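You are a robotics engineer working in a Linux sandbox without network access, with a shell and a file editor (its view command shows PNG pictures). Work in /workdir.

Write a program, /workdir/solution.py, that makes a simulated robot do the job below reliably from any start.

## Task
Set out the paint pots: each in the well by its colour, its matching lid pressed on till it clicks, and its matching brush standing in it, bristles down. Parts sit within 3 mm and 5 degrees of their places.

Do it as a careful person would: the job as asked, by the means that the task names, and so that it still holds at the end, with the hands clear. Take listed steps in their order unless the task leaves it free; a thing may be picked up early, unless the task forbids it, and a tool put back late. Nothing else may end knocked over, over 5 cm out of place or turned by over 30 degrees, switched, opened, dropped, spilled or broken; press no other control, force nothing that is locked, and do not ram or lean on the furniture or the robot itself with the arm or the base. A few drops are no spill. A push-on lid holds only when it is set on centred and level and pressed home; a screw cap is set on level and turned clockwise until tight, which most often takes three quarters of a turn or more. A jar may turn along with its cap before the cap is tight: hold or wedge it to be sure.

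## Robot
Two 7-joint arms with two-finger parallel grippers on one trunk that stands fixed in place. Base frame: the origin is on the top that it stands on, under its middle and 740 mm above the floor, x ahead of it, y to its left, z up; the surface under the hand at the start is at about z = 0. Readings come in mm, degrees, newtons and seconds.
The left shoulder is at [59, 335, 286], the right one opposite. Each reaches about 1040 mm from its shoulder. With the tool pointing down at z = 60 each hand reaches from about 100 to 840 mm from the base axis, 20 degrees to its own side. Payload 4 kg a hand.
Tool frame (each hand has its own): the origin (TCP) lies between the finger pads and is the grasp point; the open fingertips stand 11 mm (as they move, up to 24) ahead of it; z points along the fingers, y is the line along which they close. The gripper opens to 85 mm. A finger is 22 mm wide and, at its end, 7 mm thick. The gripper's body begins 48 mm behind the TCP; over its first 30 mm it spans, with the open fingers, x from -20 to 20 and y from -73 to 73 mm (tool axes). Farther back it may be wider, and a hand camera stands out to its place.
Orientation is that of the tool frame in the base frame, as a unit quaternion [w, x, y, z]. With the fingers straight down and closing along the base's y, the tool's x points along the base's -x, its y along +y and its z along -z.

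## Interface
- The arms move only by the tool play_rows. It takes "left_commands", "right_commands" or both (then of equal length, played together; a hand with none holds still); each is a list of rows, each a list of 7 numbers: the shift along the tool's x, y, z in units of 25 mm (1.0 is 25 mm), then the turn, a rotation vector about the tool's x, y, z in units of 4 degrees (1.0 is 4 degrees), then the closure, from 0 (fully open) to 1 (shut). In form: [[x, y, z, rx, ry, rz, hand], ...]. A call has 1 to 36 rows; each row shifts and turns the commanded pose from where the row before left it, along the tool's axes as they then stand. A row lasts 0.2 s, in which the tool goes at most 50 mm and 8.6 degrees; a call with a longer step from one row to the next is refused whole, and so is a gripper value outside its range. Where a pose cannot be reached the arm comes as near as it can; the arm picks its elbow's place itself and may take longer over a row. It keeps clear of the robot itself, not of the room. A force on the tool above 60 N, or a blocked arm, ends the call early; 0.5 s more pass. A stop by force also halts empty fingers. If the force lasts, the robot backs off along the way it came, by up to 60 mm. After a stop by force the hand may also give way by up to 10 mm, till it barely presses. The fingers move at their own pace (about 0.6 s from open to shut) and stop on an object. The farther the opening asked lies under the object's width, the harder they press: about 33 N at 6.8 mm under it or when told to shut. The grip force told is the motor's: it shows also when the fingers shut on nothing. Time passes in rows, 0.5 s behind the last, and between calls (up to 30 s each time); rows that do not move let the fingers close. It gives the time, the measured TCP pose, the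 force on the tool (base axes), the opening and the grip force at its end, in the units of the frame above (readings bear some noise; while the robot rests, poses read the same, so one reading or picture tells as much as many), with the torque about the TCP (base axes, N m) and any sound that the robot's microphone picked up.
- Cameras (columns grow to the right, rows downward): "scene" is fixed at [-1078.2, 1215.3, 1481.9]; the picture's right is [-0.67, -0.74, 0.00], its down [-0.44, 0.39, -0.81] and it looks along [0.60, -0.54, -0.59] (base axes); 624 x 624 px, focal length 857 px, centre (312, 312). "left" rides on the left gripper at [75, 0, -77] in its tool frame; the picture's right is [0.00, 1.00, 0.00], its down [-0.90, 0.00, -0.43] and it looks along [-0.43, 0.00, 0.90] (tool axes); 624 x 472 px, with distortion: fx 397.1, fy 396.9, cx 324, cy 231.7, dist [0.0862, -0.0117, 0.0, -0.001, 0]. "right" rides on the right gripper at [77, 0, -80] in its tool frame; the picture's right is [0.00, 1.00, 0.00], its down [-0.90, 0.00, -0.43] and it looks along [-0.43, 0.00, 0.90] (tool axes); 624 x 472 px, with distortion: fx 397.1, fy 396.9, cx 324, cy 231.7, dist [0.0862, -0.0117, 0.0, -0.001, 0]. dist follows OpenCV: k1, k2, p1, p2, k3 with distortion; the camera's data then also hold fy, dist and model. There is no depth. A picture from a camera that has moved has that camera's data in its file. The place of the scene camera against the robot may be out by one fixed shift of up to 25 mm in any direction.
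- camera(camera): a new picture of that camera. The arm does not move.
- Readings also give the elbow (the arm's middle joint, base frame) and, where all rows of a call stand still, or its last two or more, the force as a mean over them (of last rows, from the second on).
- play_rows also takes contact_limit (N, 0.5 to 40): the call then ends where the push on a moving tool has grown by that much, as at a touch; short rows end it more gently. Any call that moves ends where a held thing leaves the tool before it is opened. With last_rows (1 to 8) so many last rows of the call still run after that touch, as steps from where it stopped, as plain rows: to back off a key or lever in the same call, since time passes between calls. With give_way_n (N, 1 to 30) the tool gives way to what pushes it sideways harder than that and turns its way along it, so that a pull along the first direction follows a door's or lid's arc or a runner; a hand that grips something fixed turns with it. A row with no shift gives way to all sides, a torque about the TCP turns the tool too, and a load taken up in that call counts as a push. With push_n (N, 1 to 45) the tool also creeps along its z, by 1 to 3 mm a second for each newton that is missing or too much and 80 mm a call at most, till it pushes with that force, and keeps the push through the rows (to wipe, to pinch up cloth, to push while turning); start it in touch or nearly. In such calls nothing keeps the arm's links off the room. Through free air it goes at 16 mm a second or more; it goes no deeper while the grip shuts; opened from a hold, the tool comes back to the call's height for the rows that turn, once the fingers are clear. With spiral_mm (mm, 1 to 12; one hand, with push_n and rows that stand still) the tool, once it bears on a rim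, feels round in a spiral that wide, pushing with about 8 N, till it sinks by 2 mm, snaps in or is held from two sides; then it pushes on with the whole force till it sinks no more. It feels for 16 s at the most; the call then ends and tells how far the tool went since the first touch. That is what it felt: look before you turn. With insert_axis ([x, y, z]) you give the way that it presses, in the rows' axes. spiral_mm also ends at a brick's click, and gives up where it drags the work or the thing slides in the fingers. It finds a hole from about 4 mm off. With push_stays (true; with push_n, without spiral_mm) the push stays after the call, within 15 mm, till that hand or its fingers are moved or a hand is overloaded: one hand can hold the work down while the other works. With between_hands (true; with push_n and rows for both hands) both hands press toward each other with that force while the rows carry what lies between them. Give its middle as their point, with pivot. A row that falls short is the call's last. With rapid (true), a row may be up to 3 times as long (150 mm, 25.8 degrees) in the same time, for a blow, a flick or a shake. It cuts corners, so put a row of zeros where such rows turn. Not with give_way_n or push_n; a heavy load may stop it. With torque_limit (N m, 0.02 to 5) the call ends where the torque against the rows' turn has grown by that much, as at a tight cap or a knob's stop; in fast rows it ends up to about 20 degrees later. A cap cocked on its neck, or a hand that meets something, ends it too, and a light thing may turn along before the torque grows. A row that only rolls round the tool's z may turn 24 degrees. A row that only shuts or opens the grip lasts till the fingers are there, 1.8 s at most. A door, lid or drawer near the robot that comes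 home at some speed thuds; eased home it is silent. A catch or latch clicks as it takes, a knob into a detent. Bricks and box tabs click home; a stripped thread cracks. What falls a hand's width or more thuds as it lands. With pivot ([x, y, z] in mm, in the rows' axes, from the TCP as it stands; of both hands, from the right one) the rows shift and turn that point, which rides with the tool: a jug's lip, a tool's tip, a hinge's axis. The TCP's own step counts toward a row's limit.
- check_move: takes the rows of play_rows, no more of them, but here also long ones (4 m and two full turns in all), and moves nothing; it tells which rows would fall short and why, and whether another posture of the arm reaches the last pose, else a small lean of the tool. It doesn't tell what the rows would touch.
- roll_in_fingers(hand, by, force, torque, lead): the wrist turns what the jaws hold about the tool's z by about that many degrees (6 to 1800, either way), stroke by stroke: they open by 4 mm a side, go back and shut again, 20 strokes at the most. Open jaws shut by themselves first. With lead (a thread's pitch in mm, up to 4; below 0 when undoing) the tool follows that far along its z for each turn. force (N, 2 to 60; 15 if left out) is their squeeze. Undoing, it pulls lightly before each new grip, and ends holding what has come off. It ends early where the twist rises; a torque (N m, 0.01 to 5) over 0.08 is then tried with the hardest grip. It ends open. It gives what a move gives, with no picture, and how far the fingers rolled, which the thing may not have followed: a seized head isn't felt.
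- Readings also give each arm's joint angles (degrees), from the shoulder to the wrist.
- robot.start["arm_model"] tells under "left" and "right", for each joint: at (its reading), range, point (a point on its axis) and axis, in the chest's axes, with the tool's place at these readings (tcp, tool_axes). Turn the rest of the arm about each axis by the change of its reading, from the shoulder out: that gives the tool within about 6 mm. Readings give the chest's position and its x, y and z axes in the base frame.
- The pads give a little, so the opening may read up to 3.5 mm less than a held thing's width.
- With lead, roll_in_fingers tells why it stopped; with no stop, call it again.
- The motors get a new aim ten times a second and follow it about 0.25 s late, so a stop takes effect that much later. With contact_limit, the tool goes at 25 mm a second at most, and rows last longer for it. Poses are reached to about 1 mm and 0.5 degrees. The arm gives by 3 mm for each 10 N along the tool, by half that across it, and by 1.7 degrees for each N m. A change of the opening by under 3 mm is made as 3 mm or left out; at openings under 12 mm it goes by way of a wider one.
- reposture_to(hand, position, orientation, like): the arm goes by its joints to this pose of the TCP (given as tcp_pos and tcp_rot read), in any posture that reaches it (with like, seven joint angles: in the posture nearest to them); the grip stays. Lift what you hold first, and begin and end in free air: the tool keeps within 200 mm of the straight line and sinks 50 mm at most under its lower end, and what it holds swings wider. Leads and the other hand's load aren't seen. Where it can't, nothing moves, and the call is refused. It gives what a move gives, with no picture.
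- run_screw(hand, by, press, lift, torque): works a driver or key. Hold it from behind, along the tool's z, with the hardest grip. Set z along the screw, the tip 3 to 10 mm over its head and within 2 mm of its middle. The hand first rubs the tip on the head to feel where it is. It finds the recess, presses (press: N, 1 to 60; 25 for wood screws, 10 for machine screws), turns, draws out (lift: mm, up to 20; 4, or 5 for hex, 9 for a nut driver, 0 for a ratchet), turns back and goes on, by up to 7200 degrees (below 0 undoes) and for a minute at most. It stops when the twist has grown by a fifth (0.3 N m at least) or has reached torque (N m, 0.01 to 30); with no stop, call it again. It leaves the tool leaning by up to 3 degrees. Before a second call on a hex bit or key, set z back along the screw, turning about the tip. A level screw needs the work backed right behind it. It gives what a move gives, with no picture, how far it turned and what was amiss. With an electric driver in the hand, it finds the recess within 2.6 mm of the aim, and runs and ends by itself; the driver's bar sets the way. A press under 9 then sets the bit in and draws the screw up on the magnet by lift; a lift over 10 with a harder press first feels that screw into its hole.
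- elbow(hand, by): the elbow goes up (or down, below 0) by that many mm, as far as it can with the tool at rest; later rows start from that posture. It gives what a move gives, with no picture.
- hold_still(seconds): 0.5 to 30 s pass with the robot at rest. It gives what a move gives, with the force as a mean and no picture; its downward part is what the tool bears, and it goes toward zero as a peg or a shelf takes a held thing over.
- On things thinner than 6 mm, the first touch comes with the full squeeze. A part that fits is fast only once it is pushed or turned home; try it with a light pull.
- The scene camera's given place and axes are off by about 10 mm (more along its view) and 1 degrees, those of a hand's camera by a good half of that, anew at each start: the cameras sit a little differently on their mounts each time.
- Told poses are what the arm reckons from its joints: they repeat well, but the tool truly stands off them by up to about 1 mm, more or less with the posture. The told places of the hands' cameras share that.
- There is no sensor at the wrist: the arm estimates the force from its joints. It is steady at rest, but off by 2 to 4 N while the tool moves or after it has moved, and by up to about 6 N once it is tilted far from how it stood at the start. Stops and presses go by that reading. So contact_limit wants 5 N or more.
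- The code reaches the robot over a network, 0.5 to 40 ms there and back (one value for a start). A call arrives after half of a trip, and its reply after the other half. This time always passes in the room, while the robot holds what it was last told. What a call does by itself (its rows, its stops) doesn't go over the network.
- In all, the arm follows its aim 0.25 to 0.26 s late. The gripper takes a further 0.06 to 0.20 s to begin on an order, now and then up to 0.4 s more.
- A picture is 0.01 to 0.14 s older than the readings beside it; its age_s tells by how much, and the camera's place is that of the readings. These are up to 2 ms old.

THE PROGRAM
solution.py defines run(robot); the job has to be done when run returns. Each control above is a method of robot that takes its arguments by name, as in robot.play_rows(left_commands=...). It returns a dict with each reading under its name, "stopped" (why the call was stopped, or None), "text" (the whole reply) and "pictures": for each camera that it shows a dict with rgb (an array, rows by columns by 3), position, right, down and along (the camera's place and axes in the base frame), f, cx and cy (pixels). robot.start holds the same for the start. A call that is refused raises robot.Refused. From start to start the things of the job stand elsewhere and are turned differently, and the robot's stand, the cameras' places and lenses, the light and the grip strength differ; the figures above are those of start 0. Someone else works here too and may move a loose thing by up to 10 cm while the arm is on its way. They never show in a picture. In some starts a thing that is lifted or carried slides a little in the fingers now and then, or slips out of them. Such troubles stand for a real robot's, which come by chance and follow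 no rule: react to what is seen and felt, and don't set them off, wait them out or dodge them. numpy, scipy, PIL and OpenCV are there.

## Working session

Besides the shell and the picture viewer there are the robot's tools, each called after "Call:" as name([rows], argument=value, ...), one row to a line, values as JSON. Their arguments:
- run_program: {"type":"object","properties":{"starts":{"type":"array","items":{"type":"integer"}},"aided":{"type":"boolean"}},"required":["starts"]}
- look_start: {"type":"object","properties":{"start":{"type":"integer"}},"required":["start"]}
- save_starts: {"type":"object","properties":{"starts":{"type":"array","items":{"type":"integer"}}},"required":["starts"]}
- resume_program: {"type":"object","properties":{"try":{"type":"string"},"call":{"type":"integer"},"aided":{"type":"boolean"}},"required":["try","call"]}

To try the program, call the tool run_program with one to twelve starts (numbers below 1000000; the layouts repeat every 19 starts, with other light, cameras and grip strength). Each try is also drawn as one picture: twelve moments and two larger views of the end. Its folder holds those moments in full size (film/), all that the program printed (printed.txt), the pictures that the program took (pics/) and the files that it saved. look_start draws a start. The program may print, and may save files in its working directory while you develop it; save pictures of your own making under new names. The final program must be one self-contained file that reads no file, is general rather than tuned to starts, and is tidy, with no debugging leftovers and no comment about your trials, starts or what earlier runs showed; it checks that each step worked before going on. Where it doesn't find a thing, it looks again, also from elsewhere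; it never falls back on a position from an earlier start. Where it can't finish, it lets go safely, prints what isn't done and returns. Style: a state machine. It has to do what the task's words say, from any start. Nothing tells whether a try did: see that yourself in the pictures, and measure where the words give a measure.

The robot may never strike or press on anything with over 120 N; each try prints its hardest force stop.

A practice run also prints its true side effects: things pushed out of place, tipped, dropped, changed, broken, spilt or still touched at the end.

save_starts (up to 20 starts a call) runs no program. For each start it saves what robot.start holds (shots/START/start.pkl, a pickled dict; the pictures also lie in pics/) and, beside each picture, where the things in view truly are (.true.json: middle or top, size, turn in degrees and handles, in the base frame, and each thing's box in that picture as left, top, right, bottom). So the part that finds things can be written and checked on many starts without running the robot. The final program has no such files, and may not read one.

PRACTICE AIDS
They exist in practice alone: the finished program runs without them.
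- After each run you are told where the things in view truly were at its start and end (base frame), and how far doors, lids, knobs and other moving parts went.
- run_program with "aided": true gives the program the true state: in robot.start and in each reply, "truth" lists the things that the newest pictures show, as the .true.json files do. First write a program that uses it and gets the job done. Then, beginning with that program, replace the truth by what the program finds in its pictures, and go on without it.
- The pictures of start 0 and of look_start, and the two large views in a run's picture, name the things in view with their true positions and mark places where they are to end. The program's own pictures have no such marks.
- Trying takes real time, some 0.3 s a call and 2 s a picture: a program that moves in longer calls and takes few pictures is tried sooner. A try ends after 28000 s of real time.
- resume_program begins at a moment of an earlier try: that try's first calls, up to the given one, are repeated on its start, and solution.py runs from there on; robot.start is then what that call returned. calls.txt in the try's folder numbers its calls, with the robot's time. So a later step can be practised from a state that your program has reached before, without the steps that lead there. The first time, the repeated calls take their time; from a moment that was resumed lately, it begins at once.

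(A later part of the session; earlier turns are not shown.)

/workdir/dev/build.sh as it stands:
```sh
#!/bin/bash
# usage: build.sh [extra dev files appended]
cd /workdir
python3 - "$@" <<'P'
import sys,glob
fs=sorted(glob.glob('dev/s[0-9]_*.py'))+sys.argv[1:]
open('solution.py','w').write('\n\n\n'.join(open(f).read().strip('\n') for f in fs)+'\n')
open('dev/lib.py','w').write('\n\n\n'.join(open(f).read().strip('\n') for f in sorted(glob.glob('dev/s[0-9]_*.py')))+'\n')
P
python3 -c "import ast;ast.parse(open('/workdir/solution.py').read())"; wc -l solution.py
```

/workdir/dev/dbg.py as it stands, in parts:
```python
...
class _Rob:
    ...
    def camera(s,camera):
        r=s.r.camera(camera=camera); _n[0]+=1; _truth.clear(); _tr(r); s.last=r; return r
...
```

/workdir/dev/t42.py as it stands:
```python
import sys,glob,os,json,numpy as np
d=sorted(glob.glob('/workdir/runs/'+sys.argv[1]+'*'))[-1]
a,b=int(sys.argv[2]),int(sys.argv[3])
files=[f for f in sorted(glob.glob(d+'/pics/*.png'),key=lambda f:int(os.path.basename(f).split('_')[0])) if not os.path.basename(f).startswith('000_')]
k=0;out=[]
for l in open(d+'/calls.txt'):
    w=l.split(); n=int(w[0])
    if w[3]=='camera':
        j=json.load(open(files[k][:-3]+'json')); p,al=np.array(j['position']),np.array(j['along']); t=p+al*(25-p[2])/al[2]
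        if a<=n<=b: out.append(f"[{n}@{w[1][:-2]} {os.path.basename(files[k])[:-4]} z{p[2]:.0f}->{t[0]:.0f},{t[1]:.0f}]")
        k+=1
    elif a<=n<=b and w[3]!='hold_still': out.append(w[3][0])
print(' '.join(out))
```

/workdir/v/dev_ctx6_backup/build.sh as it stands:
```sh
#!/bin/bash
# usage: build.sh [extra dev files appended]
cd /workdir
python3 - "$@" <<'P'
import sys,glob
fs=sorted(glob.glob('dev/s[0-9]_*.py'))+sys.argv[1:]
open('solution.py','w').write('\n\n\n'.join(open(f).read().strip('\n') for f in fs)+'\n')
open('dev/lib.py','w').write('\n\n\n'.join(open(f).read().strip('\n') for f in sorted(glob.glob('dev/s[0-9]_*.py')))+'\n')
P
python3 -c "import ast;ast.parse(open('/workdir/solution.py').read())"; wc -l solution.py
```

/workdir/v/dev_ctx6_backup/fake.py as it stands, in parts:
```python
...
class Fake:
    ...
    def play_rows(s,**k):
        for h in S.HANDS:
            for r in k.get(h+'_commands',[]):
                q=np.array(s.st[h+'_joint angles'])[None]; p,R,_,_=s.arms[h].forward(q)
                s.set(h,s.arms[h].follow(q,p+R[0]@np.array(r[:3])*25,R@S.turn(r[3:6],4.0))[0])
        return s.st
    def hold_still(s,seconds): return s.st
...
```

View /workdir/v/a.png

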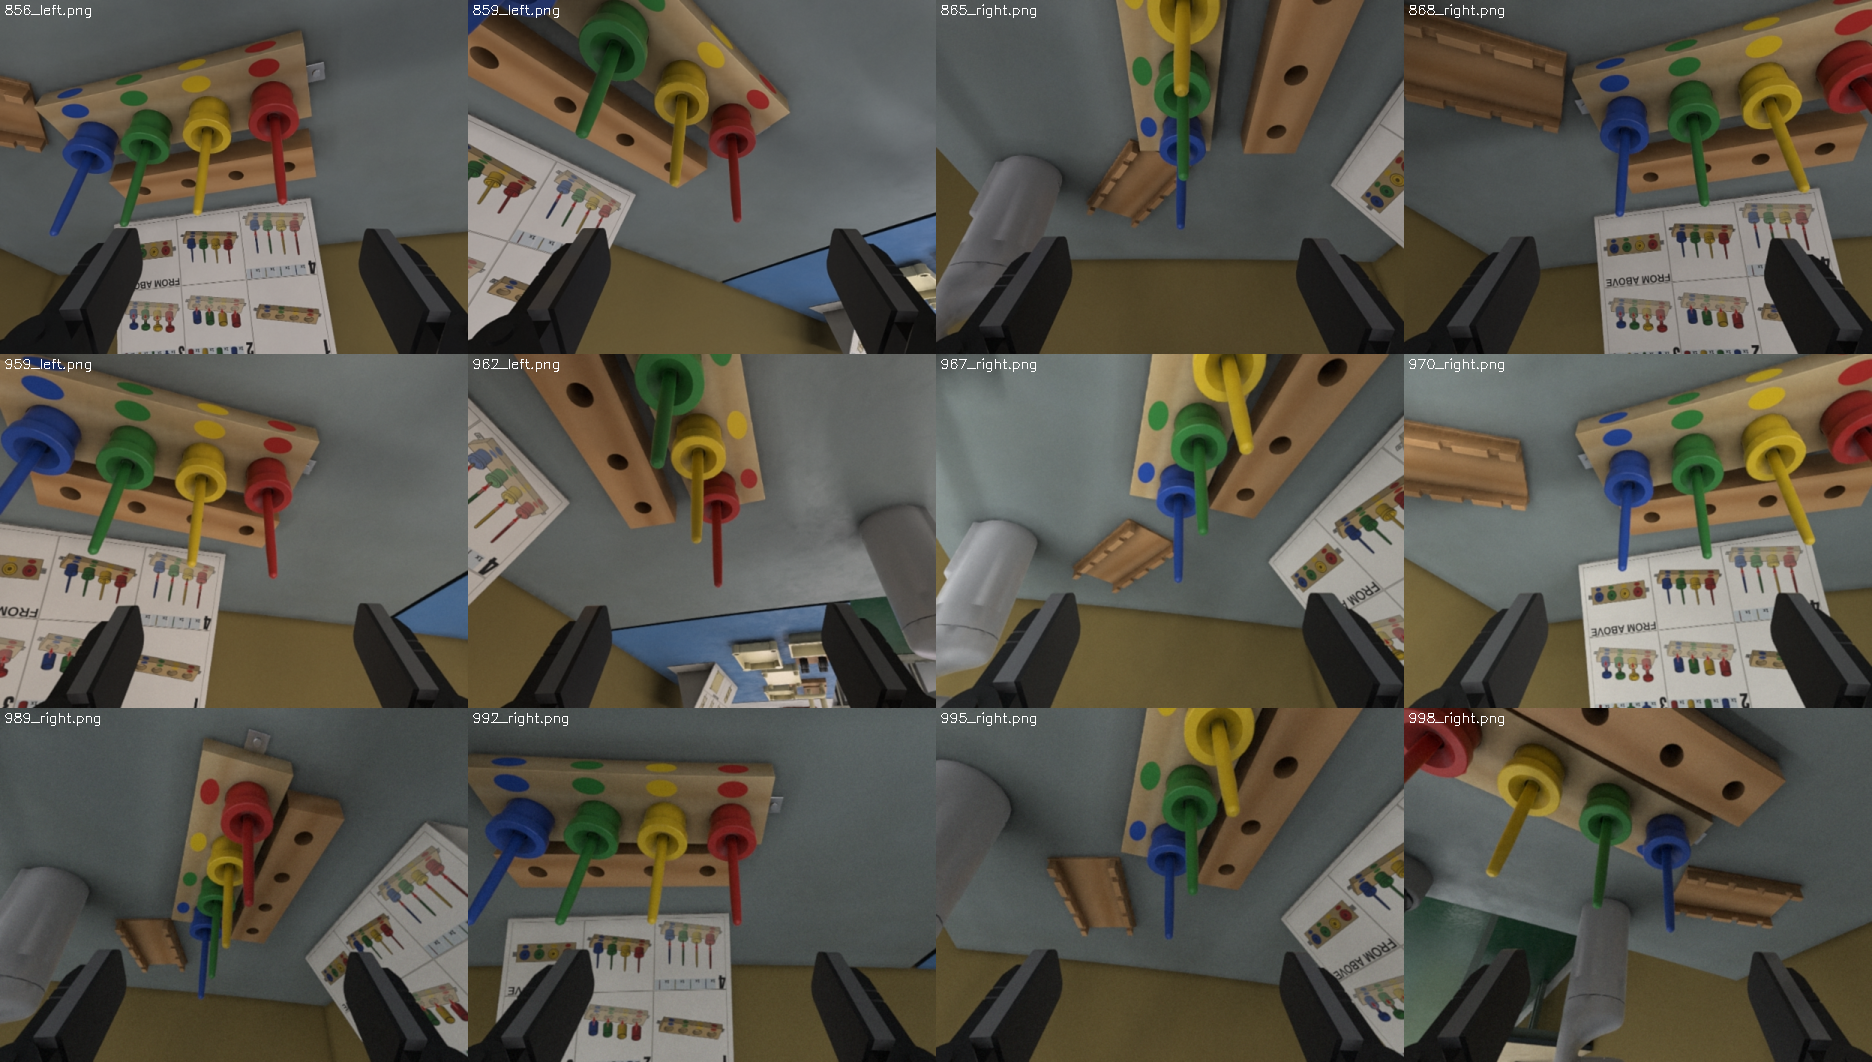

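```bash
cd /workdir; python3 dev/t42.py 036_start1031 215 560; cat dev/s5_body.py
```

```text
[215@374 252_right z227->329,40] p [218@378 255_right z182->303,40] p p p p p r p [227@386 265_right z225->329,41] p p p p p p p [236@398 274_right z205->319,41] r p [240@402 278_right z275->410,-158] r r r p [246@413 285_left z191->383,-141] p p p p r [253@423 292_left z227->311,-21] p [256@427 296_left z177->310,-45] p p p p p r p [265@436 305_left z225->311,-23] p p p p p p [273@446 313_left z210->311,-30] r p [277@451 318_left z266->493,89] r r r p [283@463 324_right z210->503,59] p p p p r r [291@478 333_right z141->416,-305] p [294@482 336_right z92->346,-181] p p p p p r r p [304@492 346_right z225->293,-130] p p p p p [311@500 353_right z221->294,-128] r p [315@505 358_right z275->444,-52] r r r p [321@521 364_left z190->476,-70] p p p p r [328@531 372_left z227->310,-182] p [331@535 375_left z176->311,-206] p p p p p r p [340@544 384_left z225->311,-182] p p p p p p [348@553 392_left z206->311,-192] r r r [353@563 398_right z271->155,-429] r r r r p [360@580 405_left z199->158,-413] p p p p r r r r [370@599 416_right z246->490,41] [372@600 418_left z121->461,298] [374@601 420_right z246->490,41] p [377@603 423_left z113->451,283] [379@604 425_right z246->490,41] p p p p p r r r r p [391@628 438_right z302->320,-14] r r p [396@637 443_left z302->366,49] r r p [401@645 448_right z302->338,-8] p p p p p p p p r p [413@659 461_right z302->330,-12] r r p [418@667 466_left z302->363,58] r r p [423@675 471_right z303->345,-2] p p p p p p p p r p [435@688 483_right z302->345,-2] r r p [440@696 489_left z302->353,74] r r p [445@705 494_right z302->345,-2] p p p p p p p p r p [457@720 506_right z303->345,-2] r r p [462@728 511_left z303->353,74] r r p [467@736 517_right z272->249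,-321] r r r p [473@752 523_left z216->250,-286] p p p p r r r [482@773 533_right z246->180,90] [484@774 535_left z146->-419,-307] [486@775 537_right z246->180,90] p [489@777 540_left z138->-352,-282] [491@778 542_right z246->180,90] p p p p p r r r r p [503@804 554_right z302->319,-95] r r p [508@812 559_left z301->366,-32] r r p [513@820 565_right z303->319,-95] p p p p p p p p r p [525@834 577_right z302->309,-95] r r p [530@842 582_left z302->366,-41] r p [534@847 586_left z302->346,2] p p p p p p p p r p [546@861 599_left z302->346,2] r r p [551@869 604_right z302->352,-75] r p [555@873 608_right z303->320,-95] p p p p p
# ---------------------------------------------------------------- the robot

class Setback(Exception):
    """A step did not go as planned; the state machine looks again and starts the step anew."""


class NoWay(Setback):
    """An arm found no way to where it was to go."""


class Body:
    """The robot's readings, and its moves, which are checked against what is known of the scene."""

    def __init__(self, robot, scene):
        self.robot, self.scene = robot, scene
        self.readings = dict(robot.start)
        self.arms = {hand: Arm(robot.start, hand) for hand in HANDS}
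        self.aim = {hand: FULL_OPENING for hand in HANDS}       # the opening that was last asked for
        self.goal = {hand: None for hand in HANDS}              # the pose that was last asked for
        self.load = {hand: None for hand in HANDS}              # (key, pose in the tool's axes)
        self.cameras = {hand: Camera() for hand in HANDS}
        self.clicked = False                                    # whether a click was heard since this was cleared
        self.rng = np.random.default_rng(0)

    def call(self, control, **arguments):
        try:
            self.readings.update(getattr(self.robot, control)(**arguments))
        except self.robot.Refused as refusal:
            raise NoWay(f"{control} was refused: {refusal}") from refusal
        self.clicked |= any(sound in self.readings["text"] for sound in ("snap", "click"))

    def pose(self, hand):
        w, x, y, z = self.readings[hand + "_tcp_rot"]
        return np.array(self.readings[hand + "_tcp_pos"], float), Rotation.from_quat([x, y, z, w]).as_matrix()

    def angles(self, hand):
        return np.array(self.readings[hand + "_joint angles"], float)

    def opening(self, hand):
        return self.readings[hand + "_gripper_width"]

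    def force(self, hand):
        return np.array(self.readings[hand + "_ft_force"], float)

    def holds(self, hand):
        return self.readings[hand + "_grip_force"] > 3 and self.opening(hand) > 5

    def other_arm(self, hand):
        other = other_hand(hand)
        return self.arms[other].solids(self.angles(other))

    def obstacles(self, hand):
        """Everything that a travelling hand has to keep clear of."""
        carried = [self.load[hand][0]] if self.load[hand] else []
        swaying = [Cylinder(pose.centre, pose.at(88), 16) for key, pose in self.scene.parts.items()
                   if key[0] == "brush" and pose.tilt() < 20]
        return self.scene.room(TRAVEL_HEIGHT) + self.scene.things(without=carried) + swaying + self.other_arm(hand)

    def spheres(self, hand):
        spheres = hand_spheres(self.opening(hand))
        if self.load[hand]:
            (kind, _), held = self.load[hand]
            spheres = np.vstack([spheres, load_spheres(kind, held)])
        return spheres

    def rows(self, hand, rows, **options):
        """Plays rows of (shift, turn) in mm and degrees.  Tells whether they ran to their end."""
        commands = [[*map(float, np.r_[row[:3] / 25, row[3:] / 4]), 1 - self.aim[hand] / FULL_OPENING] for row in rows]
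        self.call("play_rows", **{hand + "_commands": commands}, **options)
        if self.readings["stopped"] or "push_n" in options:
            self.goal[hand] = None
        return not self.readings["stopped"]

    def grip(self, hand, opening):
        self.aim[hand] = opening
        self.rows(hand, np.zeros((1, 6)))

    def slide(self, hand, position, axes=None, step=15.0, **options):
        """Moves the TCP in a straight line.  Tells whether it got there."""
        here, now = self.pose(hand)
        if self.goal[hand] and np.linalg.norm(self.goal[hand][0] - here) < 2:
            here, now = self.goal[hand]
        self.goal[hand] = position, now if axes is None else axes
        twist = Rotation.from_matrix(now.T @ self.goal[hand][1]).as_rotvec(degrees=True)
        count = int(min(max(np.linalg.norm(position - here) / step, np.linalg.norm(twist) / 4), 35)) + 1
        frames = now @ turn(twist, np.arange(count) / count)
        ran = self.rows(hand, np.c_[(position - here) @ frames, np.tile(twist, (count, 1))] / count, **options)
        return ran and np.linalg.norm(self.pose(hand)[0] - position) < 3

    def move(self, hand, position, axes=None, gently=False):
        """A slide that has to get there."""
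        if not (self.feel if gently else self.slide)(hand, position, axes):
            raise Setback(f"the {hand} hand fell short of its aim: {self.readings['stopped'] or 'out of reach'}")

    def feel(self, hand, position, axes=None):
        """Slides until the tool meets something.  Tells whether it got to its aim.

        The force reading drifts as the arm moves, so a stop counts only if a second push gets no further.
        """
        for _ in range(4):
            before = self.pose(hand)[0]
            self.slide(hand, position, axes, step=5, contact_limit=6)
            gone, left = (np.linalg.norm(self.pose(hand)[0] - point) for point in (before, position))
            if left < 3 or gone < 3 or (self.load[hand] and not self.holds(hand)):
                break
        return left < 3

    def rise(self, hand):
        """Lifts a hand, with what it holds, straight up to the travel height."""
        for _ in range(3):
            position, axes = self.pose(hand)
            height = rise_needed(position[None], axes[None], self.spheres(hand))[0]
            if height < 3 or self.slide(hand, position + height * UP):
                return

    def let_go(self, hand, opening):
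        """Opens the fingers and draws them back."""
        self.load[hand] = None
        self.grip(hand, opening)
        position, axes = self.pose(hand)
        self.slide(hand, position - BACK_OFF * axes[:, 2])
        self.rise(hand)

    def leg(self, hand, angles, position, axes):
        """Moves an arm by its joints.  Tells whether the robot took the order."""
        x, y, z, w = Rotation.from_matrix(axes).as_quat().tolist()
        try:
            self.call("reposture_to", hand=hand, position=position.tolist(), orientation=[w, x, y, z], like=angles.tolist())
        except NoWay:
            return False
        self.goal[hand] = position, axes
        if self.readings["stopped"]:
            raise Setback(f"the {hand} arm was stopped: {self.readings['stopped']}")
        return True

    def route(self, hand, goal):
        """Postures that lead an arm to a goal, if need be by way of the stowed one (None if none are found)."""
        def path(start, end):
            return find_path(self.arms[hand], start, end, self.spheres(hand), self.obstacles(hand), self.rng)

        direct = path(self.angles(hand), goal)
        if direct or goal is STOWED or self.is_stowed(hand):
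            return direct
        out, back = path(self.angles(hand), STOWED), path(STOWED, goal)
        return out and back and out + back

    def travel(self, hand, goal, position=None, axes=None):
        """Takes an arm to a posture along a free path; position and axes fix its last pose exactly."""
        arm = self.arms[hand]
        for longest in (150, 60, 25):
            now, path = self.angles(hand), self.route(hand, goal)
            if path is None:
                continue
            stops = [stop for a, b in zip([now] + path, path) for stop in short_legs(arm, a, b, longest)]
            tcp, tool, _, _ = arm.forward(np.array(stops))
            if position is not None:
                tcp[-1], tool[-1] = position, axes
            if all(self.leg(hand, *stop) for stop in zip(stops, tcp, tool)):
                return
        raise NoWay(f"no free path for the {hand} arm")

    def is_stowed(self, hand):
        return np.abs(self.angles(hand) - STOWED).max() <= 5

    def stow(self, hand):
        """Takes an arm up and out of the way, after the other one if that hinders it."""
        try:
            if not self.is_stowed(hand):
                self.travel(hand, STOWED)
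        except NoWay:
            self.travel(other_hand(hand), STOWED)
            self.travel(hand, STOWED)

    def picture(self, hand):
        self.call("hold_still", seconds=0.5)
        shot = self.robot.camera(camera=hand)["pictures"][hand]
        arms = self.other_arm(hand) + self.arms[hand].solids(self.angles(hand))[:2]
        return Picture(shot, self.cameras[hand], *self.pose(hand), self.opening(hand), arms)

    def look(self, hand, target, distance, slants=(0, 12, 25, 38), yaw=None, unlike=(), without=(), avoid=()):
        """Takes a picture of a point (None if the hand finds no place for that).

        yaw is the wanted turn of the hand, unlike are directions of view to keep away from, without
        the parts that may be at the point, and avoid further solids to keep clear of.
        """
        target, solids = np.array(target, float), self.obstacles(hand) + list(avoid)
        angles, direction, yaws, cost = viewpoints(self.arms[hand], target, distance, solids, slants)
        screens = self.scene.room()[1:] + self.scene.things(without) + self.other_arm(hand) + [self.arms[hand].column]
        cost = cost + 2 * effort(angles, self.angles(hand)) + np.abs(angle(direction, -UP) - slants[0]) / 20
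        cost += 5 * ~in_sight(target - distance * direction, target - 20 * direction, screens)
        if yaw is not None:
            cost += np.abs((yaws - yaw + 180) % 360 - 180) / 8
        for other in unlike:
            cost += np.maximum(45 - angle(direction, other), 0) / 5
        for k in np.argsort(cost)[:3]:
            try:
                self.travel(hand, angles[k])
            except NoWay:
                continue
            if self.aim[hand] != FULL_OPENING:
                self.grip(hand, FULL_OPENING)
            return self.picture(hand)
        return None


def other_hand(hand):
    return HANDS[1 - HANDS.index(hand)]
```

```bash
cd /workdir; sed -n 300,312p runs/036_start1031/calls.txt; cat > solution.py <<'E'
def run(robot):
    s=robot.start
    print('START TEXT', [l for l in s['text'].split('\n') if any(w in l for w in ('heard','stopped','right_tcp_pos','right_ft','right_gripper'))])
    def tr(tag):
        r=robot.camera(camera='right')
        print(tag,[(t['name'],t['centre'],t.get('tilt')) for t in r.get('truth') or [] if 'green' in t.get('name','')])
    tr('before')
    g=1-38/85
    for f in (22,34,45):
        r=robot.play_rows(right_commands=[[0,0,0,0,0,0,g]]*8,push_n=f)
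        print(f,r['right_tcp_pos'],r['right_ft_force'],[l for l in r['text'].split('\n') if 'heard' in l])
    robot.play_rows(right_commands=[[0,0,-0.6,0,0,0,g]]*4)
    tr('after')
E
```

```text
300 488.6 s reposture_to
301 491.0 s reposture_to
302 491.7 s play_rows
303 492.7 s hold_still
304 492.7 s camera
305 493.9 s play_rows
306 495.4 s play_rows
307 496.8 s play_rows
308 498.0 s play_rows
309 499.3 s play_rows
310 500.3 s hold_still
311 500.3 s camera
312 503.5 s reposture_to
```

Call:
resume_program(try="036_start1031", call=307, aided=true)

```text
start 1031: the program ran to its end; ended at 505 s after 6 calls; force stops 0; side effects: none; picture: runs/037_start1031/film.png
truly, at the start (base frame, mm): red paint pot middle [387.0, 145.0, 30.0], turned 162.0 degrees; red chubby brush middle [188.0, -423.0, 24.0], turned -122.0 degrees; yellow paint pot middle [237.0, 248.0, 30.0], turned -31.0 degrees; yellow chubby brush middle [267.0, -295.0, 24.0], turned -122.0 degrees; green paint pot middle [247.0, 365.0, 30.0], turned 46.0 degrees; green chubby brush middle [214.0, -380.0, 24.0], turned -122.0 degrees; blue paint pot middle [140.0, 51.0, 30.0], turned 93.0 degrees; blue chubby brush middle [240.0, -339.0, 24.0], turned -122.0 degrees; red funnel lid middle [384.0, -9.0, 28.0], turned -113.0 degrees; yellow funnel lid middle [384.0, -142.0, 28.0], turned 6.0 degrees; green funnel lid middle [493.0, 61.0, 20.0], turned -139.0 degrees; blue funnel lid middle [476.0, -71.0, 28.0], turned -35.0 degrees; brush rest middle [227.0, -359.0, 13.0], turned -122.0 degrees; lid block middle [430.0, -80.0, 19.0], turned -90.0 degrees; leaflet middle [666.0, -146.0, 133.0], turned -91.0 degrees
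truly, at the end (base frame, mm): red paint pot middle [310.0, 40.0, 38.0], turned 142.0 degrees; red chubby brush middle [188.0, -423.0, 24.0], turned -122.0 degrees; yellow paint pot middle [310.0, -40.0, 38.0], turned -81.0 degrees; yellow chubby brush middle [267.0, -295.0, 24.0], turned -122.0 degrees; green paint pot middle [310.0, -120.0, 38.0], turned 66.0 degrees; green chubby brush middle [214.0, -380.0, 24.0], turned -122.0 degrees; blue paint pot middle [310.0, -200.0, 38.0], turned 93.0 degrees; blue chubby brush middle [240.0, -339.0, 24.0], turned -122.0 degrees; red funnel lid middle [310.0, 40.0, 50.0], turned -113.0 degrees; yellow funnel lid middle [310.0, -40.0, 50.0], turned -13.0 degrees; green funnel lid middle [310.0, -120.0, 51.0], turned 147.0 degrees; blue funnel lid middle [476.0, -71.0, 28.0], turned -35.0 degrees; lid block middle [430.0, -80.0, 19.0], turned -90.0 degrees; brush rest middle [227.0, -359.0, 13.0], turned -122.0 degrees; leaflet middle [666.0, -146.0, 133.0], turned -91.0 degrees
START TEXT ['right_tcp_pos: [309.3, -119.9, 95.9]', 'right_ft_force: [0.0, -1.8, 3.1]', 'right_gripper_width: 38.9', 'heard: snap', "stopped in row 4 (right hand): the force on the tool changed by as much as was asked; the commanded pose now lies on the row's line, as far along as the tool got"]
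before [('green paint pot', [310.0, -120.0, 38.0], 0), ('green chubby brush', [214.0, -380.0, 24.0], 90), ('green funnel lid', [310.0, -120.0, 51.0], 0)]
22 [309.4, -119.2, 95.8] [-3.1, -3.8, 21.8] []
34 [309.4, -119.1, 95.8] [-4.6, -5.4, 33.8] []
45 [309.3, -119.0, 95.7] [-6.5, -6.1, 43.7] []
after [('green paint pot', [310.0, -120.0, 38.0], 0), ('green chubby brush', [214.0, -380.0, 24.0], 90), ('green funnel lid', [310.0, -120.0, 51.0], 0)]
```

```bash
cd /workdir; cp solution.py dev/p6.py; dev/build.sh; cmp solution.py v/lib_v3.py && echo restored
```

```text
2011 solution.py
restored
```

```bash
cd /workdir; for s in 1030 1031 1032 1033 1034 1035 1036 1037 1038 1039; do echo $s $(tail -1 runs/036_start$s/calls.txt) / $(grep camera runs/036_start$s/calls.txt | tail -1); done
cat > solution.py <<'E'
def run(robot):
    T={}
    for c in ('left','right','scene'):
        for t in robot.camera(camera=c).get('truth') or []:
            if any(w in t.get('name','') for w in ('pot','funnel','chubby')): T[t['name']]=t
    for n,t in sorted(T.items()): print(n,t['centre'],'tilt',t.get('tilt'))
E
cp solution.py dev/p7.py
```

```text
1030 761 1181.9 s reposture_to / 760 1176.9 s camera
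1031 809 1264.5 s reposture_to / 808 1259.6 s camera
1032 653 988.5 s reposture_to / 652 980.4 s camera
1033 659 1109.9 s reposture_to / 658 1105.0 s camera
1034 910 1419.6 s reposture_to / 909 1414.7 s camera
1035 613 995.7 s reposture_to / 612 990.7 s camera
1036 676 1147.1 s reposture_to / 674 1140.8 s camera
1037 936 1467.3 s reposture_to / 935 1462.1 s camera
1038 676 1081.6 s reposture_to / 675 1076.5 s camera
1039 644 1094.1 s reposture_to / 643 1087.8 s camera
```

Call:
resume_program(try="036_start1034", call=910, aided=true)

```text
start 1034: the program ran to its end; ended at 1420 s after 3 calls; force stops 0; side effects: none; picture: runs/038_start1034/film.png
truly, at the start (base frame, mm): red paint pot middle [399.0, 241.0, 30.0], turned 92.0 degrees; red chubby brush middle [225.0, -406.0, 24.0], turned -117.0 degrees; yellow paint pot middle [358.0, 414.0, 30.0], turned -137.0 degrees; yellow chubby brush middle [293.0, -272.0, 24.0], turned -117.0 degrees; green paint pot middle [196.0, 380.0, 30.0], turned -61.0 degrees; green chubby brush middle [248.0, -361.0, 24.0], turned -117.0 degrees; blue chubby brush middle [270.0, -318.0, 24.0], turned -117.0 degrees; red funnel lid middle [410.0, 64.0, 29.0], turned -94.0 degrees; yellow funnel lid middle [451.0, -244.0, 23.0], turned 32.0 degrees; green funnel lid middle [416.0, 144.0, 29.0], turned -94.0 degrees; blue funnel lid middle [457.0, -93.0, 20.0], turned -139.0 degrees; leaflet middle [631.0, -74.0, 133.0], turned -90.0 degrees; lid block middle [408.0, 24.0, 19.0], turned -94.0 degrees; brush rest middle [259.0, -340.0, 13.0], turned -117.0 degrees
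truly, at the end (base frame, mm): red paint pot middle [310.0, 140.0, 38.0], turned 135.0 degrees; red chubby brush middle [311.0, 139.0, 98.0], turned -29.0 degrees; yellow paint pot middle [310.0, 60.0, 38.0], turned 104.0 degrees; yellow chubby brush middle [310.0, 60.0, 98.0], turned 133.0 degrees; green chubby brush middle [310.0, -21.0, 98.0], turned 117.0 degrees; red funnel lid middle [310.0, 140.0, 50.0], turned -84.0 degrees; yellow funnel lid middle [310.0, 60.0, 50.0], turned 82.0 degrees; green funnel lid middle [310.0, -20.0, 50.0], turned -105.0 degrees; blue funnel lid middle [310.0, -100.0, 50.0], turned -104.0 degrees
blue chubby brush [310.0, -102.0, 98.0] tilt 0
blue funnel lid [310.0, -100.0, 50.0] tilt 0
green chubby brush [310.0, -21.0, 98.0] tilt 1
green funnel lid [310.0, -20.0, 50.0] tilt 0
green paint pot [310.0, -20.0, 38.0] tilt 0
red chubby brush [311.0, 139.0, 98.0] tilt 1
red funnel lid [310.0, 140.0, 50.0] tilt 0
red paint pot [310.0, 140.0, 38.0] tilt 0
yellow chubby brush [310.0, 60.0, 98.0] tilt 0
yellow funnel lid [310.0, 60.0, 50.0] tilt 0
yellow paint pot [310.0, 60.0, 38.0] tilt 0
```

Call:
resume_program(try="036_start1037", call=938, aided=true)

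```text
refused: call: 1 to 936 in that try
```

Call:
resume_program(try="036_start1039", call=648, aided=true)

```text
refused: call: 1 to 644 in that try
```

Call:
resume_program(try="036_start1031", call=809, aided=true)

```text
start 1031: the program ran to its end; ended at 1267 s after 3 calls; force stops 0; side effects: none; picture: runs/039_start1031/film.png
truly, at the start (base frame, mm): red paint pot middle [387.0, 145.0, 30.0], turned 162.0 degrees; red chubby brush middle [188.0, -423.0, 24.0], turned -122.0 degrees; yellow paint pot middle [237.0, 248.0, 30.0], turned -31.0 degrees; yellow chubby brush middle [267.0, -295.0, 24.0], turned -122.0 degrees; green paint pot middle [247.0, 365.0, 30.0], turned 46.0 degrees; green chubby brush middle [214.0, -380.0, 24.0], turned -122.0 degrees; blue paint pot middle [140.0, 51.0, 30.0], turned 93.0 degrees; blue chubby brush middle [240.0, -339.0, 24.0], turned -122.0 degrees; red funnel lid middle [384.0, -9.0, 28.0], turned -113.0 degrees; yellow funnel lid middle [384.0, -142.0, 28.0], turned 6.0 degrees; green funnel lid middle [493.0, 61.0, 20.0], turned -139.0 degrees; blue funnel lid middle [476.0, -71.0, 28.0], turned -35.0 degrees; brush rest middle [227.0, -359.0, 13.0], turned -122.0 degrees; lid block middle [430.0, -80.0, 19.0], turned -90.0 degrees; leaflet middle [666.0, -146.0, 133.0], turned -91.0 degrees
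truly, at the end (base frame, mm): red chubby brush middle [311.0, 42.0, 98.0], turned -33.0 degrees; yellow chubby brush middle [309.0, -40.0, 98.0], turned 122.0 degrees; red funnel lid middle [310.0, 40.0, 50.0], turned -113.0 degrees
blue chubby brush [312.0, -196.0, 98.0] tilt 4
blue funnel lid [310.0, -200.0, 50.0] tilt 0
blue paint pot [310.0, -200.0, 38.0] tilt 0
green chubby brush [310.0, -120.0, 98.0] tilt 0
green funnel lid [310.0, -120.0, 51.0] tilt 0
green paint pot [310.0, -120.0, 38.0] tilt 0
red chubby brush [311.0, 42.0, 98.0] tilt 0
red funnel lid [310.0, 40.0, 50.0] tilt 0
yellow chubby brush [309.0, -40.0, 98.0] tilt 1
yellow funnel lid [310.0, -40.0, 50.0] tilt 0
yellow paint pot [310.0, -40.0, 38.0] tilt 0
```

Call:
resume_program(try="035_start1023", call=575, aided=true)

```text
start 1023: the program ran to its end; ended at 895 s after 3 calls; force stops 0; side effects: none; picture: runs/040_start1023/film.png
truly, at the start (base frame, mm): red paint pot middle [371.0, 304.0, 30.0], turned 144.0 degrees; red chubby brush middle [361.0, -411.0, 24.0], turned -122.0 degrees; yellow paint pot middle [224.0, 459.0, 30.0], turned 59.0 degrees; yellow chubby brush middle [440.0, -283.0, 24.0], turned -122.0 degrees; green paint pot middle [328.0, 425.0, 30.0], turned -81.0 degrees; green chubby brush middle [388.0, -368.0, 24.0], turned -122.0 degrees; blue paint pot middle [235.0, 240.0, 30.0], turned -43.0 degrees; blue chubby brush middle [413.0, -327.0, 24.0], turned -122.0 degrees; red funnel lid middle [444.0, 36.0, 29.0], turned -82.0 degrees; yellow funnel lid middle [465.0, -123.0, 29.0], turned -82.0 degrees; green funnel lid middle [434.0, 115.0, 29.0], turned -82.0 degrees; blue funnel lid middle [455.0, -43.0, 29.0], turned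 -82.0 degrees; leaflet middle [649.0, -18.0, 133.0], turned -86.0 degrees; lid block middle [450.0, -4.0, 19.0], turned -82.0 degrees; brush rest middle [400.0, -347.0, 13.0], turned -122.0 degrees
truly, at the end (base frame, mm): red paint pot middle [310.0, 140.0, 38.0], turned 143.0 degrees; red chubby brush middle [311.0, 140.0, 98.0], turned -51.0 degrees; yellow paint pot middle [310.0, 60.0, 38.0], turned 69.0 degrees; yellow chubby brush middle [309.0, 60.0, 98.0], turned 131.0 degrees; green paint pot middle [310.0, -20.0, 38.0], turned -82.0 degrees; red funnel lid middle [310.0, 140.0, 50.0], turned -52.0 degrees; yellow funnel lid middle [310.0, 60.0, 50.0], turned -84.0 degrees; green funnel lid middle [310.0, -20.0, 50.0], turned -88.0 degrees
blue chubby brush [309.0, -100.0, 98.0] tilt 1
blue funnel lid [310.0, -100.0, 50.0] tilt 0
blue paint pot [310.0, -100.0, 38.0] tilt 0
green chubby brush [310.0, -22.0, 98.0] tilt 0
green funnel lid [310.0, -20.0, 50.0] tilt 0
green paint pot [310.0, -20.0, 38.0] tilt 0
red chubby brush [311.0, 140.0, 98.0] tilt 0
red funnel lid [310.0, 140.0, 50.0] tilt 0
red paint pot [310.0, 140.0, 38.0] tilt 0
yellow chubby brush [309.0, 60.0, 98.0] tilt 0
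yellow funnel lid [310.0, 60.0, 50.0] tilt 0
yellow paint pot [310.0, 60.0, 38.0] tilt 0
```

```bash
cd /workdir; dev/build.sh; cmp solution.py runs/036_start1039/solution.py && echo restored; python3 dev/t42.py 036_start1036 470 600; echo; python3 dev/t42.py 036_start1037 85 300; echo;  python3 dev/t42.py 036_start1038 170 240; echo; python3 dev/t42.py 036_start1039 170 240
```

```text
2011 solution.py
restored
[470@799 521_right z302->240,57] p p p p p p p p r p [482@813 533_right z302->232,61] r p [486@820 538_right z302->212,137] r p [490@827 542_right z272->203,-305] r r r p [496@848 548_left z198->204,-330] p p p p r [503@859 555_left z197->452,-240] p p p p p p r r r [514@882 567_right z255->500,-252] r [517@890 570_right z252->462,-254] r p [521@895 574_right z196->432,-246] p p p p r r r r r p [533@918 587_left z205->460,234] [535@919 589_right z142->483,-235] [537@920 591_left z205->460,234] p [540@922 594_right z132->470,-214] [542@923 596_left z205->460,234] p p p p p r r r r p [554@947 608_left z302->315,30] r r p [559@956 614_right z302->261,-26] r p [563@961 618_right z271->194,-298] r r r r p [570@980 625_left z214->209,-296] p p p p r r r r r r r r r r r r r r r [591@1019 649_right z246->134,78] [593@1020 651_left z137->-419,-297] [595@1021 653_right z246->134,78] p [598@1023 656_left z129->-376,-282] [600@1024 658_right z246->134,78]

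[85@156 106_right z433->204,-535] r [88@160 109_right z433->397,-248] r r [92@173 114_left z277->423,95] r p [96@178 118_left z187->389,86] p p p p r [103@188 126_left z224->324,-48] p [106@192 130_left z164->302,-67] p p p p p p [114@199 138_left z188->312,-58] r p [118@203 143_left z275->535,113] r p [122@208 147_left z188->510,89] p p p p r [129@218 155_left z224->324,-132] p [132@222 158_left z163->300,-146] p p p p p [139@229 166_left z187->310,-140] r p [143@234 170_left z278->184,188] r r r p [149@248 177_right z168->156,149] r r p [154@255 183_right z483->68,-152] r [157@260 186_right z483->176,-364] r [160@264 189_right z472->397,-297] r [163@267 193_right z472->475,-69] r [166@270 196_right z482->654,-286] r [169@274 199_right z482->265,-40] r r [173@282 204_left z482->151,152] r [176@288 207_left z483->200,445] r [179@291 210_left z482->430,376] r [182@295 213_left z482->532,104] r [185@298 217_left z482->678,340] r [188@301 220_left z482->324,33] r r [192@310 224_right z433->205,-534] r [195@315 228_right z433->395,-246] r r r [200@328 233_left z278->119,229] r r r r p [207@344 241_right z167->109,184] p p p p r r p [216@357 251_right z482->67,-154] r [219@363 254_right z482->177,-365] r [222@366 257_right z472->397,-296] r [225@371 261_right z472->476,-70] r [228@374 264_right z482->653,-285] r [231@378 267_right z483->267,-39] r r [235@387 271_left z482->150,153] r [238@393 275_left z483->200,445] r [241@396 278_left z482->417,376] r [244@400 281_left z482->532,103] r [247@403 284_left z482->676,339] r [250@407 287_left z482->325,32] r r [254@416 292_right z433->207,-534] r [257@420 295_right z433->397,-246] r r r [262@436 300_left z278->120,233] r [265@440 304_left z245->77,194] r r r p [271@457 310_right z168->111,187] p p p p r [278@469 318_right z207->264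,-257] p [281@473 321_right z152->302,-226] p p p p p [288@480 328_right z172->299,-229] r p [292@484 332_right z278->108,-69] r [295@488 336_right z482->85,-172] r [298@493 339_right z482->175,-364] r

p [172@277 204_left z275->132,273] r r r p [178@295 211_right z168->151,263] p p p p r r p [187@308 221_right z483->60,-142] r r [191@315 226_right z482->176,-366] r [194@318 229_right z482->387,-306] r [197@321 232_right z483->472,-59] r [200@325 235_right z483->659,-275] r [203@329 238_right z482->255,-34] r r [207@338 243_left z482->151,153] r [210@344 246_left z482->200,445] r [213@348 249_left z483->419,376] r [216@351 252_left z482->532,106] r [219@355 256_left z482->678,340] r [222@358 259_left z482->325,33] r r [226@365 263_right z433->380,-322] r [229@369 266_right z433->419,-16] r r [233@385 271_left z199->211,410] r [236@391 274_left z200->176,326] r p [240@395 278_left z117->176,278]

[171@286 203_right z146->210,-177] p p p p p [178@293 210_right z168->210,-185] r r r [183@303 216_left z276->183,196] r p [187@308 220_left z167->173,172] p p p p r r p [196@322 230_left z482->85,174] r [199@327 233_left z482->175,366] r [202@330 236_left z482->389,308] r [205@333 239_left z482->471,61] r [208@340 243_left z437->732,269] r [211@345 246_left z482->242,13] r r r p [217@358 253_right z482->151,-152] r [220@363 256_right z472->223,-440] r [223@366 259_right z483->418,-374] r [226@370 262_right z482->532,-106] r r r [231@384 268_right z437->731,-268] r [234@389 271_right z482->243,-13] r [237@395 274_right z432->164,-429] r [240@399 277_right z432->318,-87]
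```

```bash
cd /workdir; ls runs/039_start1031 runs/039_start1031/pics | head -30; head -3 runs/039_start1031/calls.txt; tail -5 runs/039_start1031/calls.txt; tail -5 runs/038_start1034/calls.txt; python3 dev/t42.py 036_start1031 690 809
cat > solution.py <<'E'
def run(robot):
    print('clock',robot.start['clock'],[(t['name'][:12],t['centre'],t.get('tilt')) for t in robot.start.get('truth') or [] if 'chubby' in t.get('name','')])
    for k in range(4):
        r=robot.camera(camera='right')
        print(r.get('clock'),[(t['name'][:12],t['centre'],t.get('tilt')) for t in r.get('truth') or [] if 'chubby' in t.get('name','')])
        robot.hold_still(seconds=(3,10,30,1)[k])
E
```

```text
runs/039_start1031:
calls.txt
film
film.png
pics
printed.txt
solution.py

runs/039_start1031/pics:
872_left.json
872_left.png
873_right.json
873_right.png
874_scene.json
874_scene.png
1 1.1 s play_rows
2 2.5 s play_rows
3 9.2 s reposture_to
808 1262.3 s camera
809 1267.2 s reposture_to
810 1267.2 s camera
811 1267.2 s camera
812 1267.2 s camera
909 1414.7 s camera
910 1419.6 s reposture_to
911 1419.6 s camera
912 1419.6 s camera
913 1419.6 s camera
r r r p [695@1077 752_left z302->364,-112] r r r p [701@1086 758_right z302->320,-175] p p p p p p p p r p [713@1101 770_right z303->319,-175] r r r p [719@1110 776_left z302->365,-111] r r r p [725@1120 782_right z271->216,-359] r r r p [731@1137 789_left z216->241,-342] p p p p r r r r [741@1160 799_right z245->220,-41] [743@1161 801_left z124->-333,-200] [745@1162 803_right z245->220,-41] p [748@1164 806_left z112->-224,-201] [750@1165 808_right z245->220,-41] p p p p p r r r r r p [763@1192 822_right z302->291,-251] r r r p [769@1202 828_left z302->361,-220] r r r p [775@1212 834_right z302->282,-248] p p p p p p p p r p [787@1225 846_right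 z302->282,-247] r r r p [793@1236 852_left z303->357,-228] r p [797@1241 856_left z324->441,-28] r [800@1245 859_left z325->404,101] r r p [805@1255 865_right z325->308,-304] r [808@1259 868_right z324->440,-204] r
```

Call:
resume_program(try="036_start1031", call=808, aided=true)

```text
start 1031: the program ran to its end; ended at 1303 s after 8 calls; force stops 0; side effects: none; picture: runs/041_start1031/film.png
truly, at the start (base frame, mm): red paint pot middle [387.0, 145.0, 30.0], turned 162.0 degrees; red chubby brush middle [188.0, -423.0, 24.0], turned -122.0 degrees; yellow paint pot middle [237.0, 248.0, 30.0], turned -31.0 degrees; yellow chubby brush middle [267.0, -295.0, 24.0], turned -122.0 degrees; green paint pot middle [247.0, 365.0, 30.0], turned 46.0 degrees; green chubby brush middle [214.0, -380.0, 24.0], turned -122.0 degrees; blue paint pot middle [140.0, 51.0, 30.0], turned 93.0 degrees; blue chubby brush middle [240.0, -339.0, 24.0], turned -122.0 degrees; red funnel lid middle [384.0, -9.0, 28.0], turned -113.0 degrees; yellow funnel lid middle [384.0, -142.0, 28.0], turned 6.0 degrees; green funnel lid middle [493.0, 61.0, 20.0], turned -139.0 degrees; blue funnel lid middle [476.0, -71.0, 28.0], turned -35.0 degrees; brush rest middle [227.0, -359.0, 13.0], turned -122.0 degrees; lid block middle [430.0, -80.0, 19.0], turned -90.0 degrees; leaflet middle [666.0, -146.0, 133.0], turned -91.0 degrees
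truly, at the end (base frame, mm): red paint pot middle [310.0, 40.0, 38.0], turned 142.0 degrees; red chubby brush middle [311.0, 42.0, 98.0], turned -33.0 degrees; yellow paint pot middle [310.0, -40.0, 38.0], turned -81.0 degrees; yellow chubby brush middle [310.0, -40.0, 98.0], turned 125.0 degrees; green paint pot middle [310.0, -120.0, 38.0], turned 66.0 degrees; green chubby brush middle [313.0, -116.0, 98.0], turned 90.0 degrees; blue paint pot middle [310.0, -200.0, 38.0], turned 93.0 degrees; blue chubby brush middle [307.0, -205.0, 98.0], turned 74.0 degrees; red funnel lid middle [310.0, 40.0, 50.0], turned -113.0 degrees; yellow funnel lid middle [310.0, -40.0, 50.0], turned -13.0 degrees; green funnel lid middle [310.0, -120.0, 51.0], turned 147.0 degrees; blue funnel lid middle [310.0, -200.0, 50.0], turned -34.0 degrees; brush rest middle [227.0, -359.0, 13.0], turned -122.0 degrees; lid block middle [430.0, -80.0, 19.0], turned -90.0 degrees
clock 1256.5 [('red chubby b', [311.0, 42.0, 98.0], 0), ('yellow chubb', [310.0, -40.0, 98.0], 0), ('green chubby', [313.0, -116.0, 98.0], 4), ('blue chubby ', [307.0, -205.0, 98.0], 5)]
None [('red chubby b', [311.0, 42.0, 98.0], 0), ('yellow chubb', [310.0, -40.0, 98.0], 0), ('green chubby', [313.0, -116.0, 98.0], 4), ('blue chubby ', [307.0, -205.0, 98.0], 5)]
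None [('red chubby b', [311.0, 42.0, 98.0], 0), ('yellow chubb', [310.0, -40.0, 98.0], 0), ('green chubby', [313.0, -116.0, 98.0], 4), ('blue chubby ', [307.0, -205.0, 98.0], 5)]
None [('red chubby b', [311.0, 42.0, 98.0], 0), ('yellow chubb', [310.0, -40.0, 98.0], 0), ('green chubby', [313.0, -116.0, 98.0], 4), ('blue chubby ', [307.0, -205.0, 98.0], 5)]
None [('red chubby b', [311.0, 42.0, 98.0], 0), ('yellow chubb', [310.0, -40.0, 98.0], 0), ('green chubby', [313.0, -116.0, 98.0], 4), ('blue chubby ', [307.0, -205.0, 98.0], 5)]
```

```bash
cd /workdir; cp solution.py dev/p8.py; dev/build.sh; cmp solution.py runs/036_start1039/solution.py && echo restored
```

```text
2011 solution.py
restored
```

```bash
cd /workdir; cat > solution.py <<'E'
def run(robot):
    for k in range(3):
        T={}
        for c in ('left','right','scene'):
            for t in robot.camera(camera=c).get('truth') or []:
                if 'chubby' in t.get('name',''): T[t['name']]=t
        print(robot.hold_still(seconds=30 if k<2 else 0.5)['clock'],[(n[:5],t['centre'],t.get('tilt')) for n,t in sorted(T.items())])
E
cp solution.py dev/p9.py
```

```text
(no output)
```

Call:
resume_program(try="036_start1034", call=910, aided=true)

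```text
start 1034: the program ran to its end; ended at 1482 s after 12 calls; force stops 0; side effects: none; picture: runs/042_start1034/film.png
truly, at the start (base frame, mm): red paint pot middle [399.0, 241.0, 30.0], turned 92.0 degrees; red chubby brush middle [225.0, -406.0, 24.0], turned -117.0 degrees; yellow paint pot middle [358.0, 414.0, 30.0], turned -137.0 degrees; yellow chubby brush middle [293.0, -272.0, 24.0], turned -117.0 degrees; green paint pot middle [196.0, 380.0, 30.0], turned -61.0 degrees; green chubby brush middle [248.0, -361.0, 24.0], turned -117.0 degrees; blue chubby brush middle [270.0, -318.0, 24.0], turned -117.0 degrees; red funnel lid middle [410.0, 64.0, 29.0], turned -94.0 degrees; yellow funnel lid middle [451.0, -244.0, 23.0], turned 32.0 degrees; green funnel lid middle [416.0, 144.0, 29.0], turned -94.0 degrees; blue funnel lid middle [457.0, -93.0, 20.0], turned -139.0 degrees; leaflet middle [631.0, -74.0, 133.0], turned -90.0 degrees; lid block middle [408.0, 24.0, 19.0], turned -94.0 degrees; brush rest middle [259.0, -340.0, 13.0], turned -117.0 degrees
truly, at the end (base frame, mm): red paint pot middle [310.0, 140.0, 38.0], turned 135.0 degrees; red chubby brush middle [311.0, 139.0, 98.0], turned -29.0 degrees; yellow paint pot middle [310.0, 60.0, 38.0], turned 104.0 degrees; yellow chubby brush middle [310.0, 60.0, 98.0], turned 133.0 degrees; green chubby brush middle [310.0, -21.0, 98.0], turned 117.0 degrees; red funnel lid middle [310.0, 140.0, 50.0], turned -84.0 degrees; yellow funnel lid middle [310.0, 60.0, 50.0], turned 82.0 degrees; green funnel lid middle [310.0, -20.0, 50.0], turned -105.0 degrees; blue funnel lid middle [310.0, -100.0, 50.0], turned -104.0 degrees
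1450.1 [('blue ', [310.0, -102.0, 98.0], 0), ('green', [310.0, -21.0, 98.0], 1), ('red c', [311.0, 139.0, 98.0], 1), ('yello', [310.0, 60.0, 98.0], 0)]
1480.7 [('green', [310.0, -21.0, 98.0], 1), ('red c', [311.0, 139.0, 98.0], 1), ('yello', [310.0, 60.0, 98.0], 0)]
1481.7 [('green', [310.0, -21.0, 98.0], 1), ('red c', [311.0, 139.0, 98.0], 1), ('yello', [310.0, 60.0, 98.0], 0)]
```

Call:
resume_program(try="036_start1037", call=936, aided=true)

```text
start 1037: the program ran to its end; ended at 1530 s after 12 calls; force stops 0; side effects: none; picture: runs/043_start1037/film.png
truly, at the start (base frame, mm): red paint pot middle [389.0, 86.0, 30.0], turned -88.0 degrees; red chubby brush middle [253.0, -572.0, 24.0], turned -72.0 degrees; yellow paint pot middle [511.0, 90.0, 30.0], turned 50.0 degrees; yellow chubby brush middle [206.0, -430.0, 24.0], turned -72.0 degrees; green paint pot middle [167.0, 157.0, 30.0], turned -115.0 degrees; green chubby brush middle [237.0, -525.0, 24.0], turned -72.0 degrees; blue paint pot middle [135.0, -45.0, 30.0], turned 104.0 degrees; blue chubby brush middle [222.0, -479.0, 24.0], turned -72.0 degrees; red funnel lid middle [396.0, -167.0, 29.0], turned -88.0 degrees; yellow funnel lid middle [505.0, -339.0, 23.0], turned 0.0 degrees; green funnel lid middle [494.0, -59.0, 23.0], turned 175.0 degrees; blue funnel lid middle [398.0, -247.0, 29.0], turned -88.0 degrees; leaflet middle [660.0, -249.0, 133.0], turned -87.0 degrees; brush rest middle [229.0, -502.0, 13.0], turned -72.0 degrees; lid block middle [397.0, -207.0, 19.0], turned -88.0 degrees
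truly, at the end (base frame, mm): red paint pot middle [310.0, -60.0, 38.0], turned -117.0 degrees; yellow paint pot middle [310.0, -140.0, 38.0], turned 0.0 degrees; yellow chubby brush middle [306.0, -134.0, 98.0], turned -108.0 degrees; green paint pot middle [310.0, -220.0, 38.0], turned -112.0 degrees; green chubby brush middle [311.0, -215.0, 98.0], turned -139.0 degrees; blue paint pot middle [310.0, -300.0, 38.0], turned 124.0 degrees; blue chubby brush middle [314.0, -303.0, 98.0], turned -167.0 degrees; red funnel lid middle [310.0, -60.0, 50.0], turned -80.0 degrees; yellow funnel lid middle [310.0, -140.0, 50.0], turned 72.0 degrees; green funnel lid middle [310.0, -220.0, 50.0], turned 174.0 degrees; blue funnel lid middle [310.0, -300.0, 50.0], turned -96.0 degrees
1498.7 [('blue ', [314.0, -303.0, 98.0], 5), ('green', [311.0, -215.0, 98.0], 4), ('red c', [311.0, -60.0, 98.0], 0), ('yello', [306.0, -134.0, 98.0], 8)]
1529.3 [('blue ', [314.0, -303.0, 98.0], 5), ('green', [311.0, -215.0, 98.0], 4), ('yello', [306.0, -134.0, 98.0], 8)]
1530.3 [('blue ', [314.0, -303.0, 98.0], 5), ('green', [311.0, -215.0, 98.0], 4), ('yello', [306.0, -134.0, 98.0], 8)]
```

Call:
resume_program(try="036_start1039", call=644, aided=true)

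```text
start 1039: the program ran to its end; ended at 1153 s after 12 calls; force stops 0; side effects: none; picture: runs/044_start1039/film.png
truly, at the start (base frame, mm): red paint pot middle [320.0, 194.0, 30.0], turned 28.0 degrees; red chubby brush middle [160.0, -548.0, 24.0], turned -95.0 degrees; yellow paint pot middle [346.0, 307.0, 30.0], turned -99.0 degrees; yellow chubby brush middle [173.0, -399.0, 24.0], turned -95.0 degrees; green paint pot middle [53.0, 192.0, 30.0], turned -160.0 degrees; green chubby brush middle [164.0, -498.0, 24.0], turned -95.0 degrees; blue paint pot middle [182.0, 159.0, 30.0], turned -130.0 degrees; red funnel lid middle [400.0, -49.0, 23.0], turned -89.0 degrees; yellow funnel lid middle [330.0, -250.0, 29.0], turned -90.0 degrees; green funnel lid middle [292.0, 112.0, 23.0], turned 97.0 degrees; blue funnel lid middle [330.0, -170.0, 29.0], turned -90.0 degrees; leaflet middle [554.0, -85.0, 133.0], turned -88.0 degrees; lid block middle [330.0, -130.0, 19.0], turned -90.0 degrees; brush rest middle [166.0, -474.0, 13.0], turned -95.0 degrees
truly, at the end (base frame, mm): red paint pot middle [210.0, -10.0, 38.0], turned -17.0 degrees; red chubby brush middle [212.0, -9.0, 98.0], turned -118.0 degrees; yellow paint pot middle [210.0, -90.0, 38.0], turned -89.0 degrees; yellow chubby brush middle [206.0, -89.0, 98.0], turned -103.0 degrees; green paint pot middle [210.0, -170.0, 38.0], turned 110.0 degrees; green chubby brush middle [211.0, -169.0, 98.0], turned -121.0 degrees; blue paint pot middle [210.0, -250.0, 38.0], turned -108.0 degrees; blue chubby brush middle [210.0, -248.0, 98.0], turned -128.0 degrees; red funnel lid middle [210.0, -10.0, 50.0], turned -60.0 degrees; yellow funnel lid middle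 [210.0, -90.0, 50.0], turned -60.0 degrees; green funnel lid middle [210.0, -170.0, 50.0], turned 97.0 degrees; blue funnel lid middle [210.0, -250.0, 50.0], turned -90.0 degrees
1121.1 [('blue ', [210.0, -248.0, 98.0], 0), ('green', [211.0, -169.0, 98.0], 1), ('red c', [212.0, -9.0, 98.0], 0), ('yello', [206.0, -89.0, 98.0], 3)]
1151.7 [('blue ', [210.0, -248.0, 98.0], 0), ('green', [211.0, -169.0, 98.0], 1), ('red c', [212.0, -9.0, 98.0], 0), ('yello', [206.0, -89.0, 98.0], 3)]
1152.8 [('blue ', [210.0, -248.0, 98.0], 0), ('green', [211.0, -169.0, 98.0], 1), ('red c', [212.0, -9.0, 98.0], 0), ('yello', [206.0, -89.0, 98.0], 3)]
```

```bash
cd /workdir; dev/build.sh; cmp solution.py runs/036_start1039/solution.py && echo restored
```

```text
2011 solution.py
restored
```

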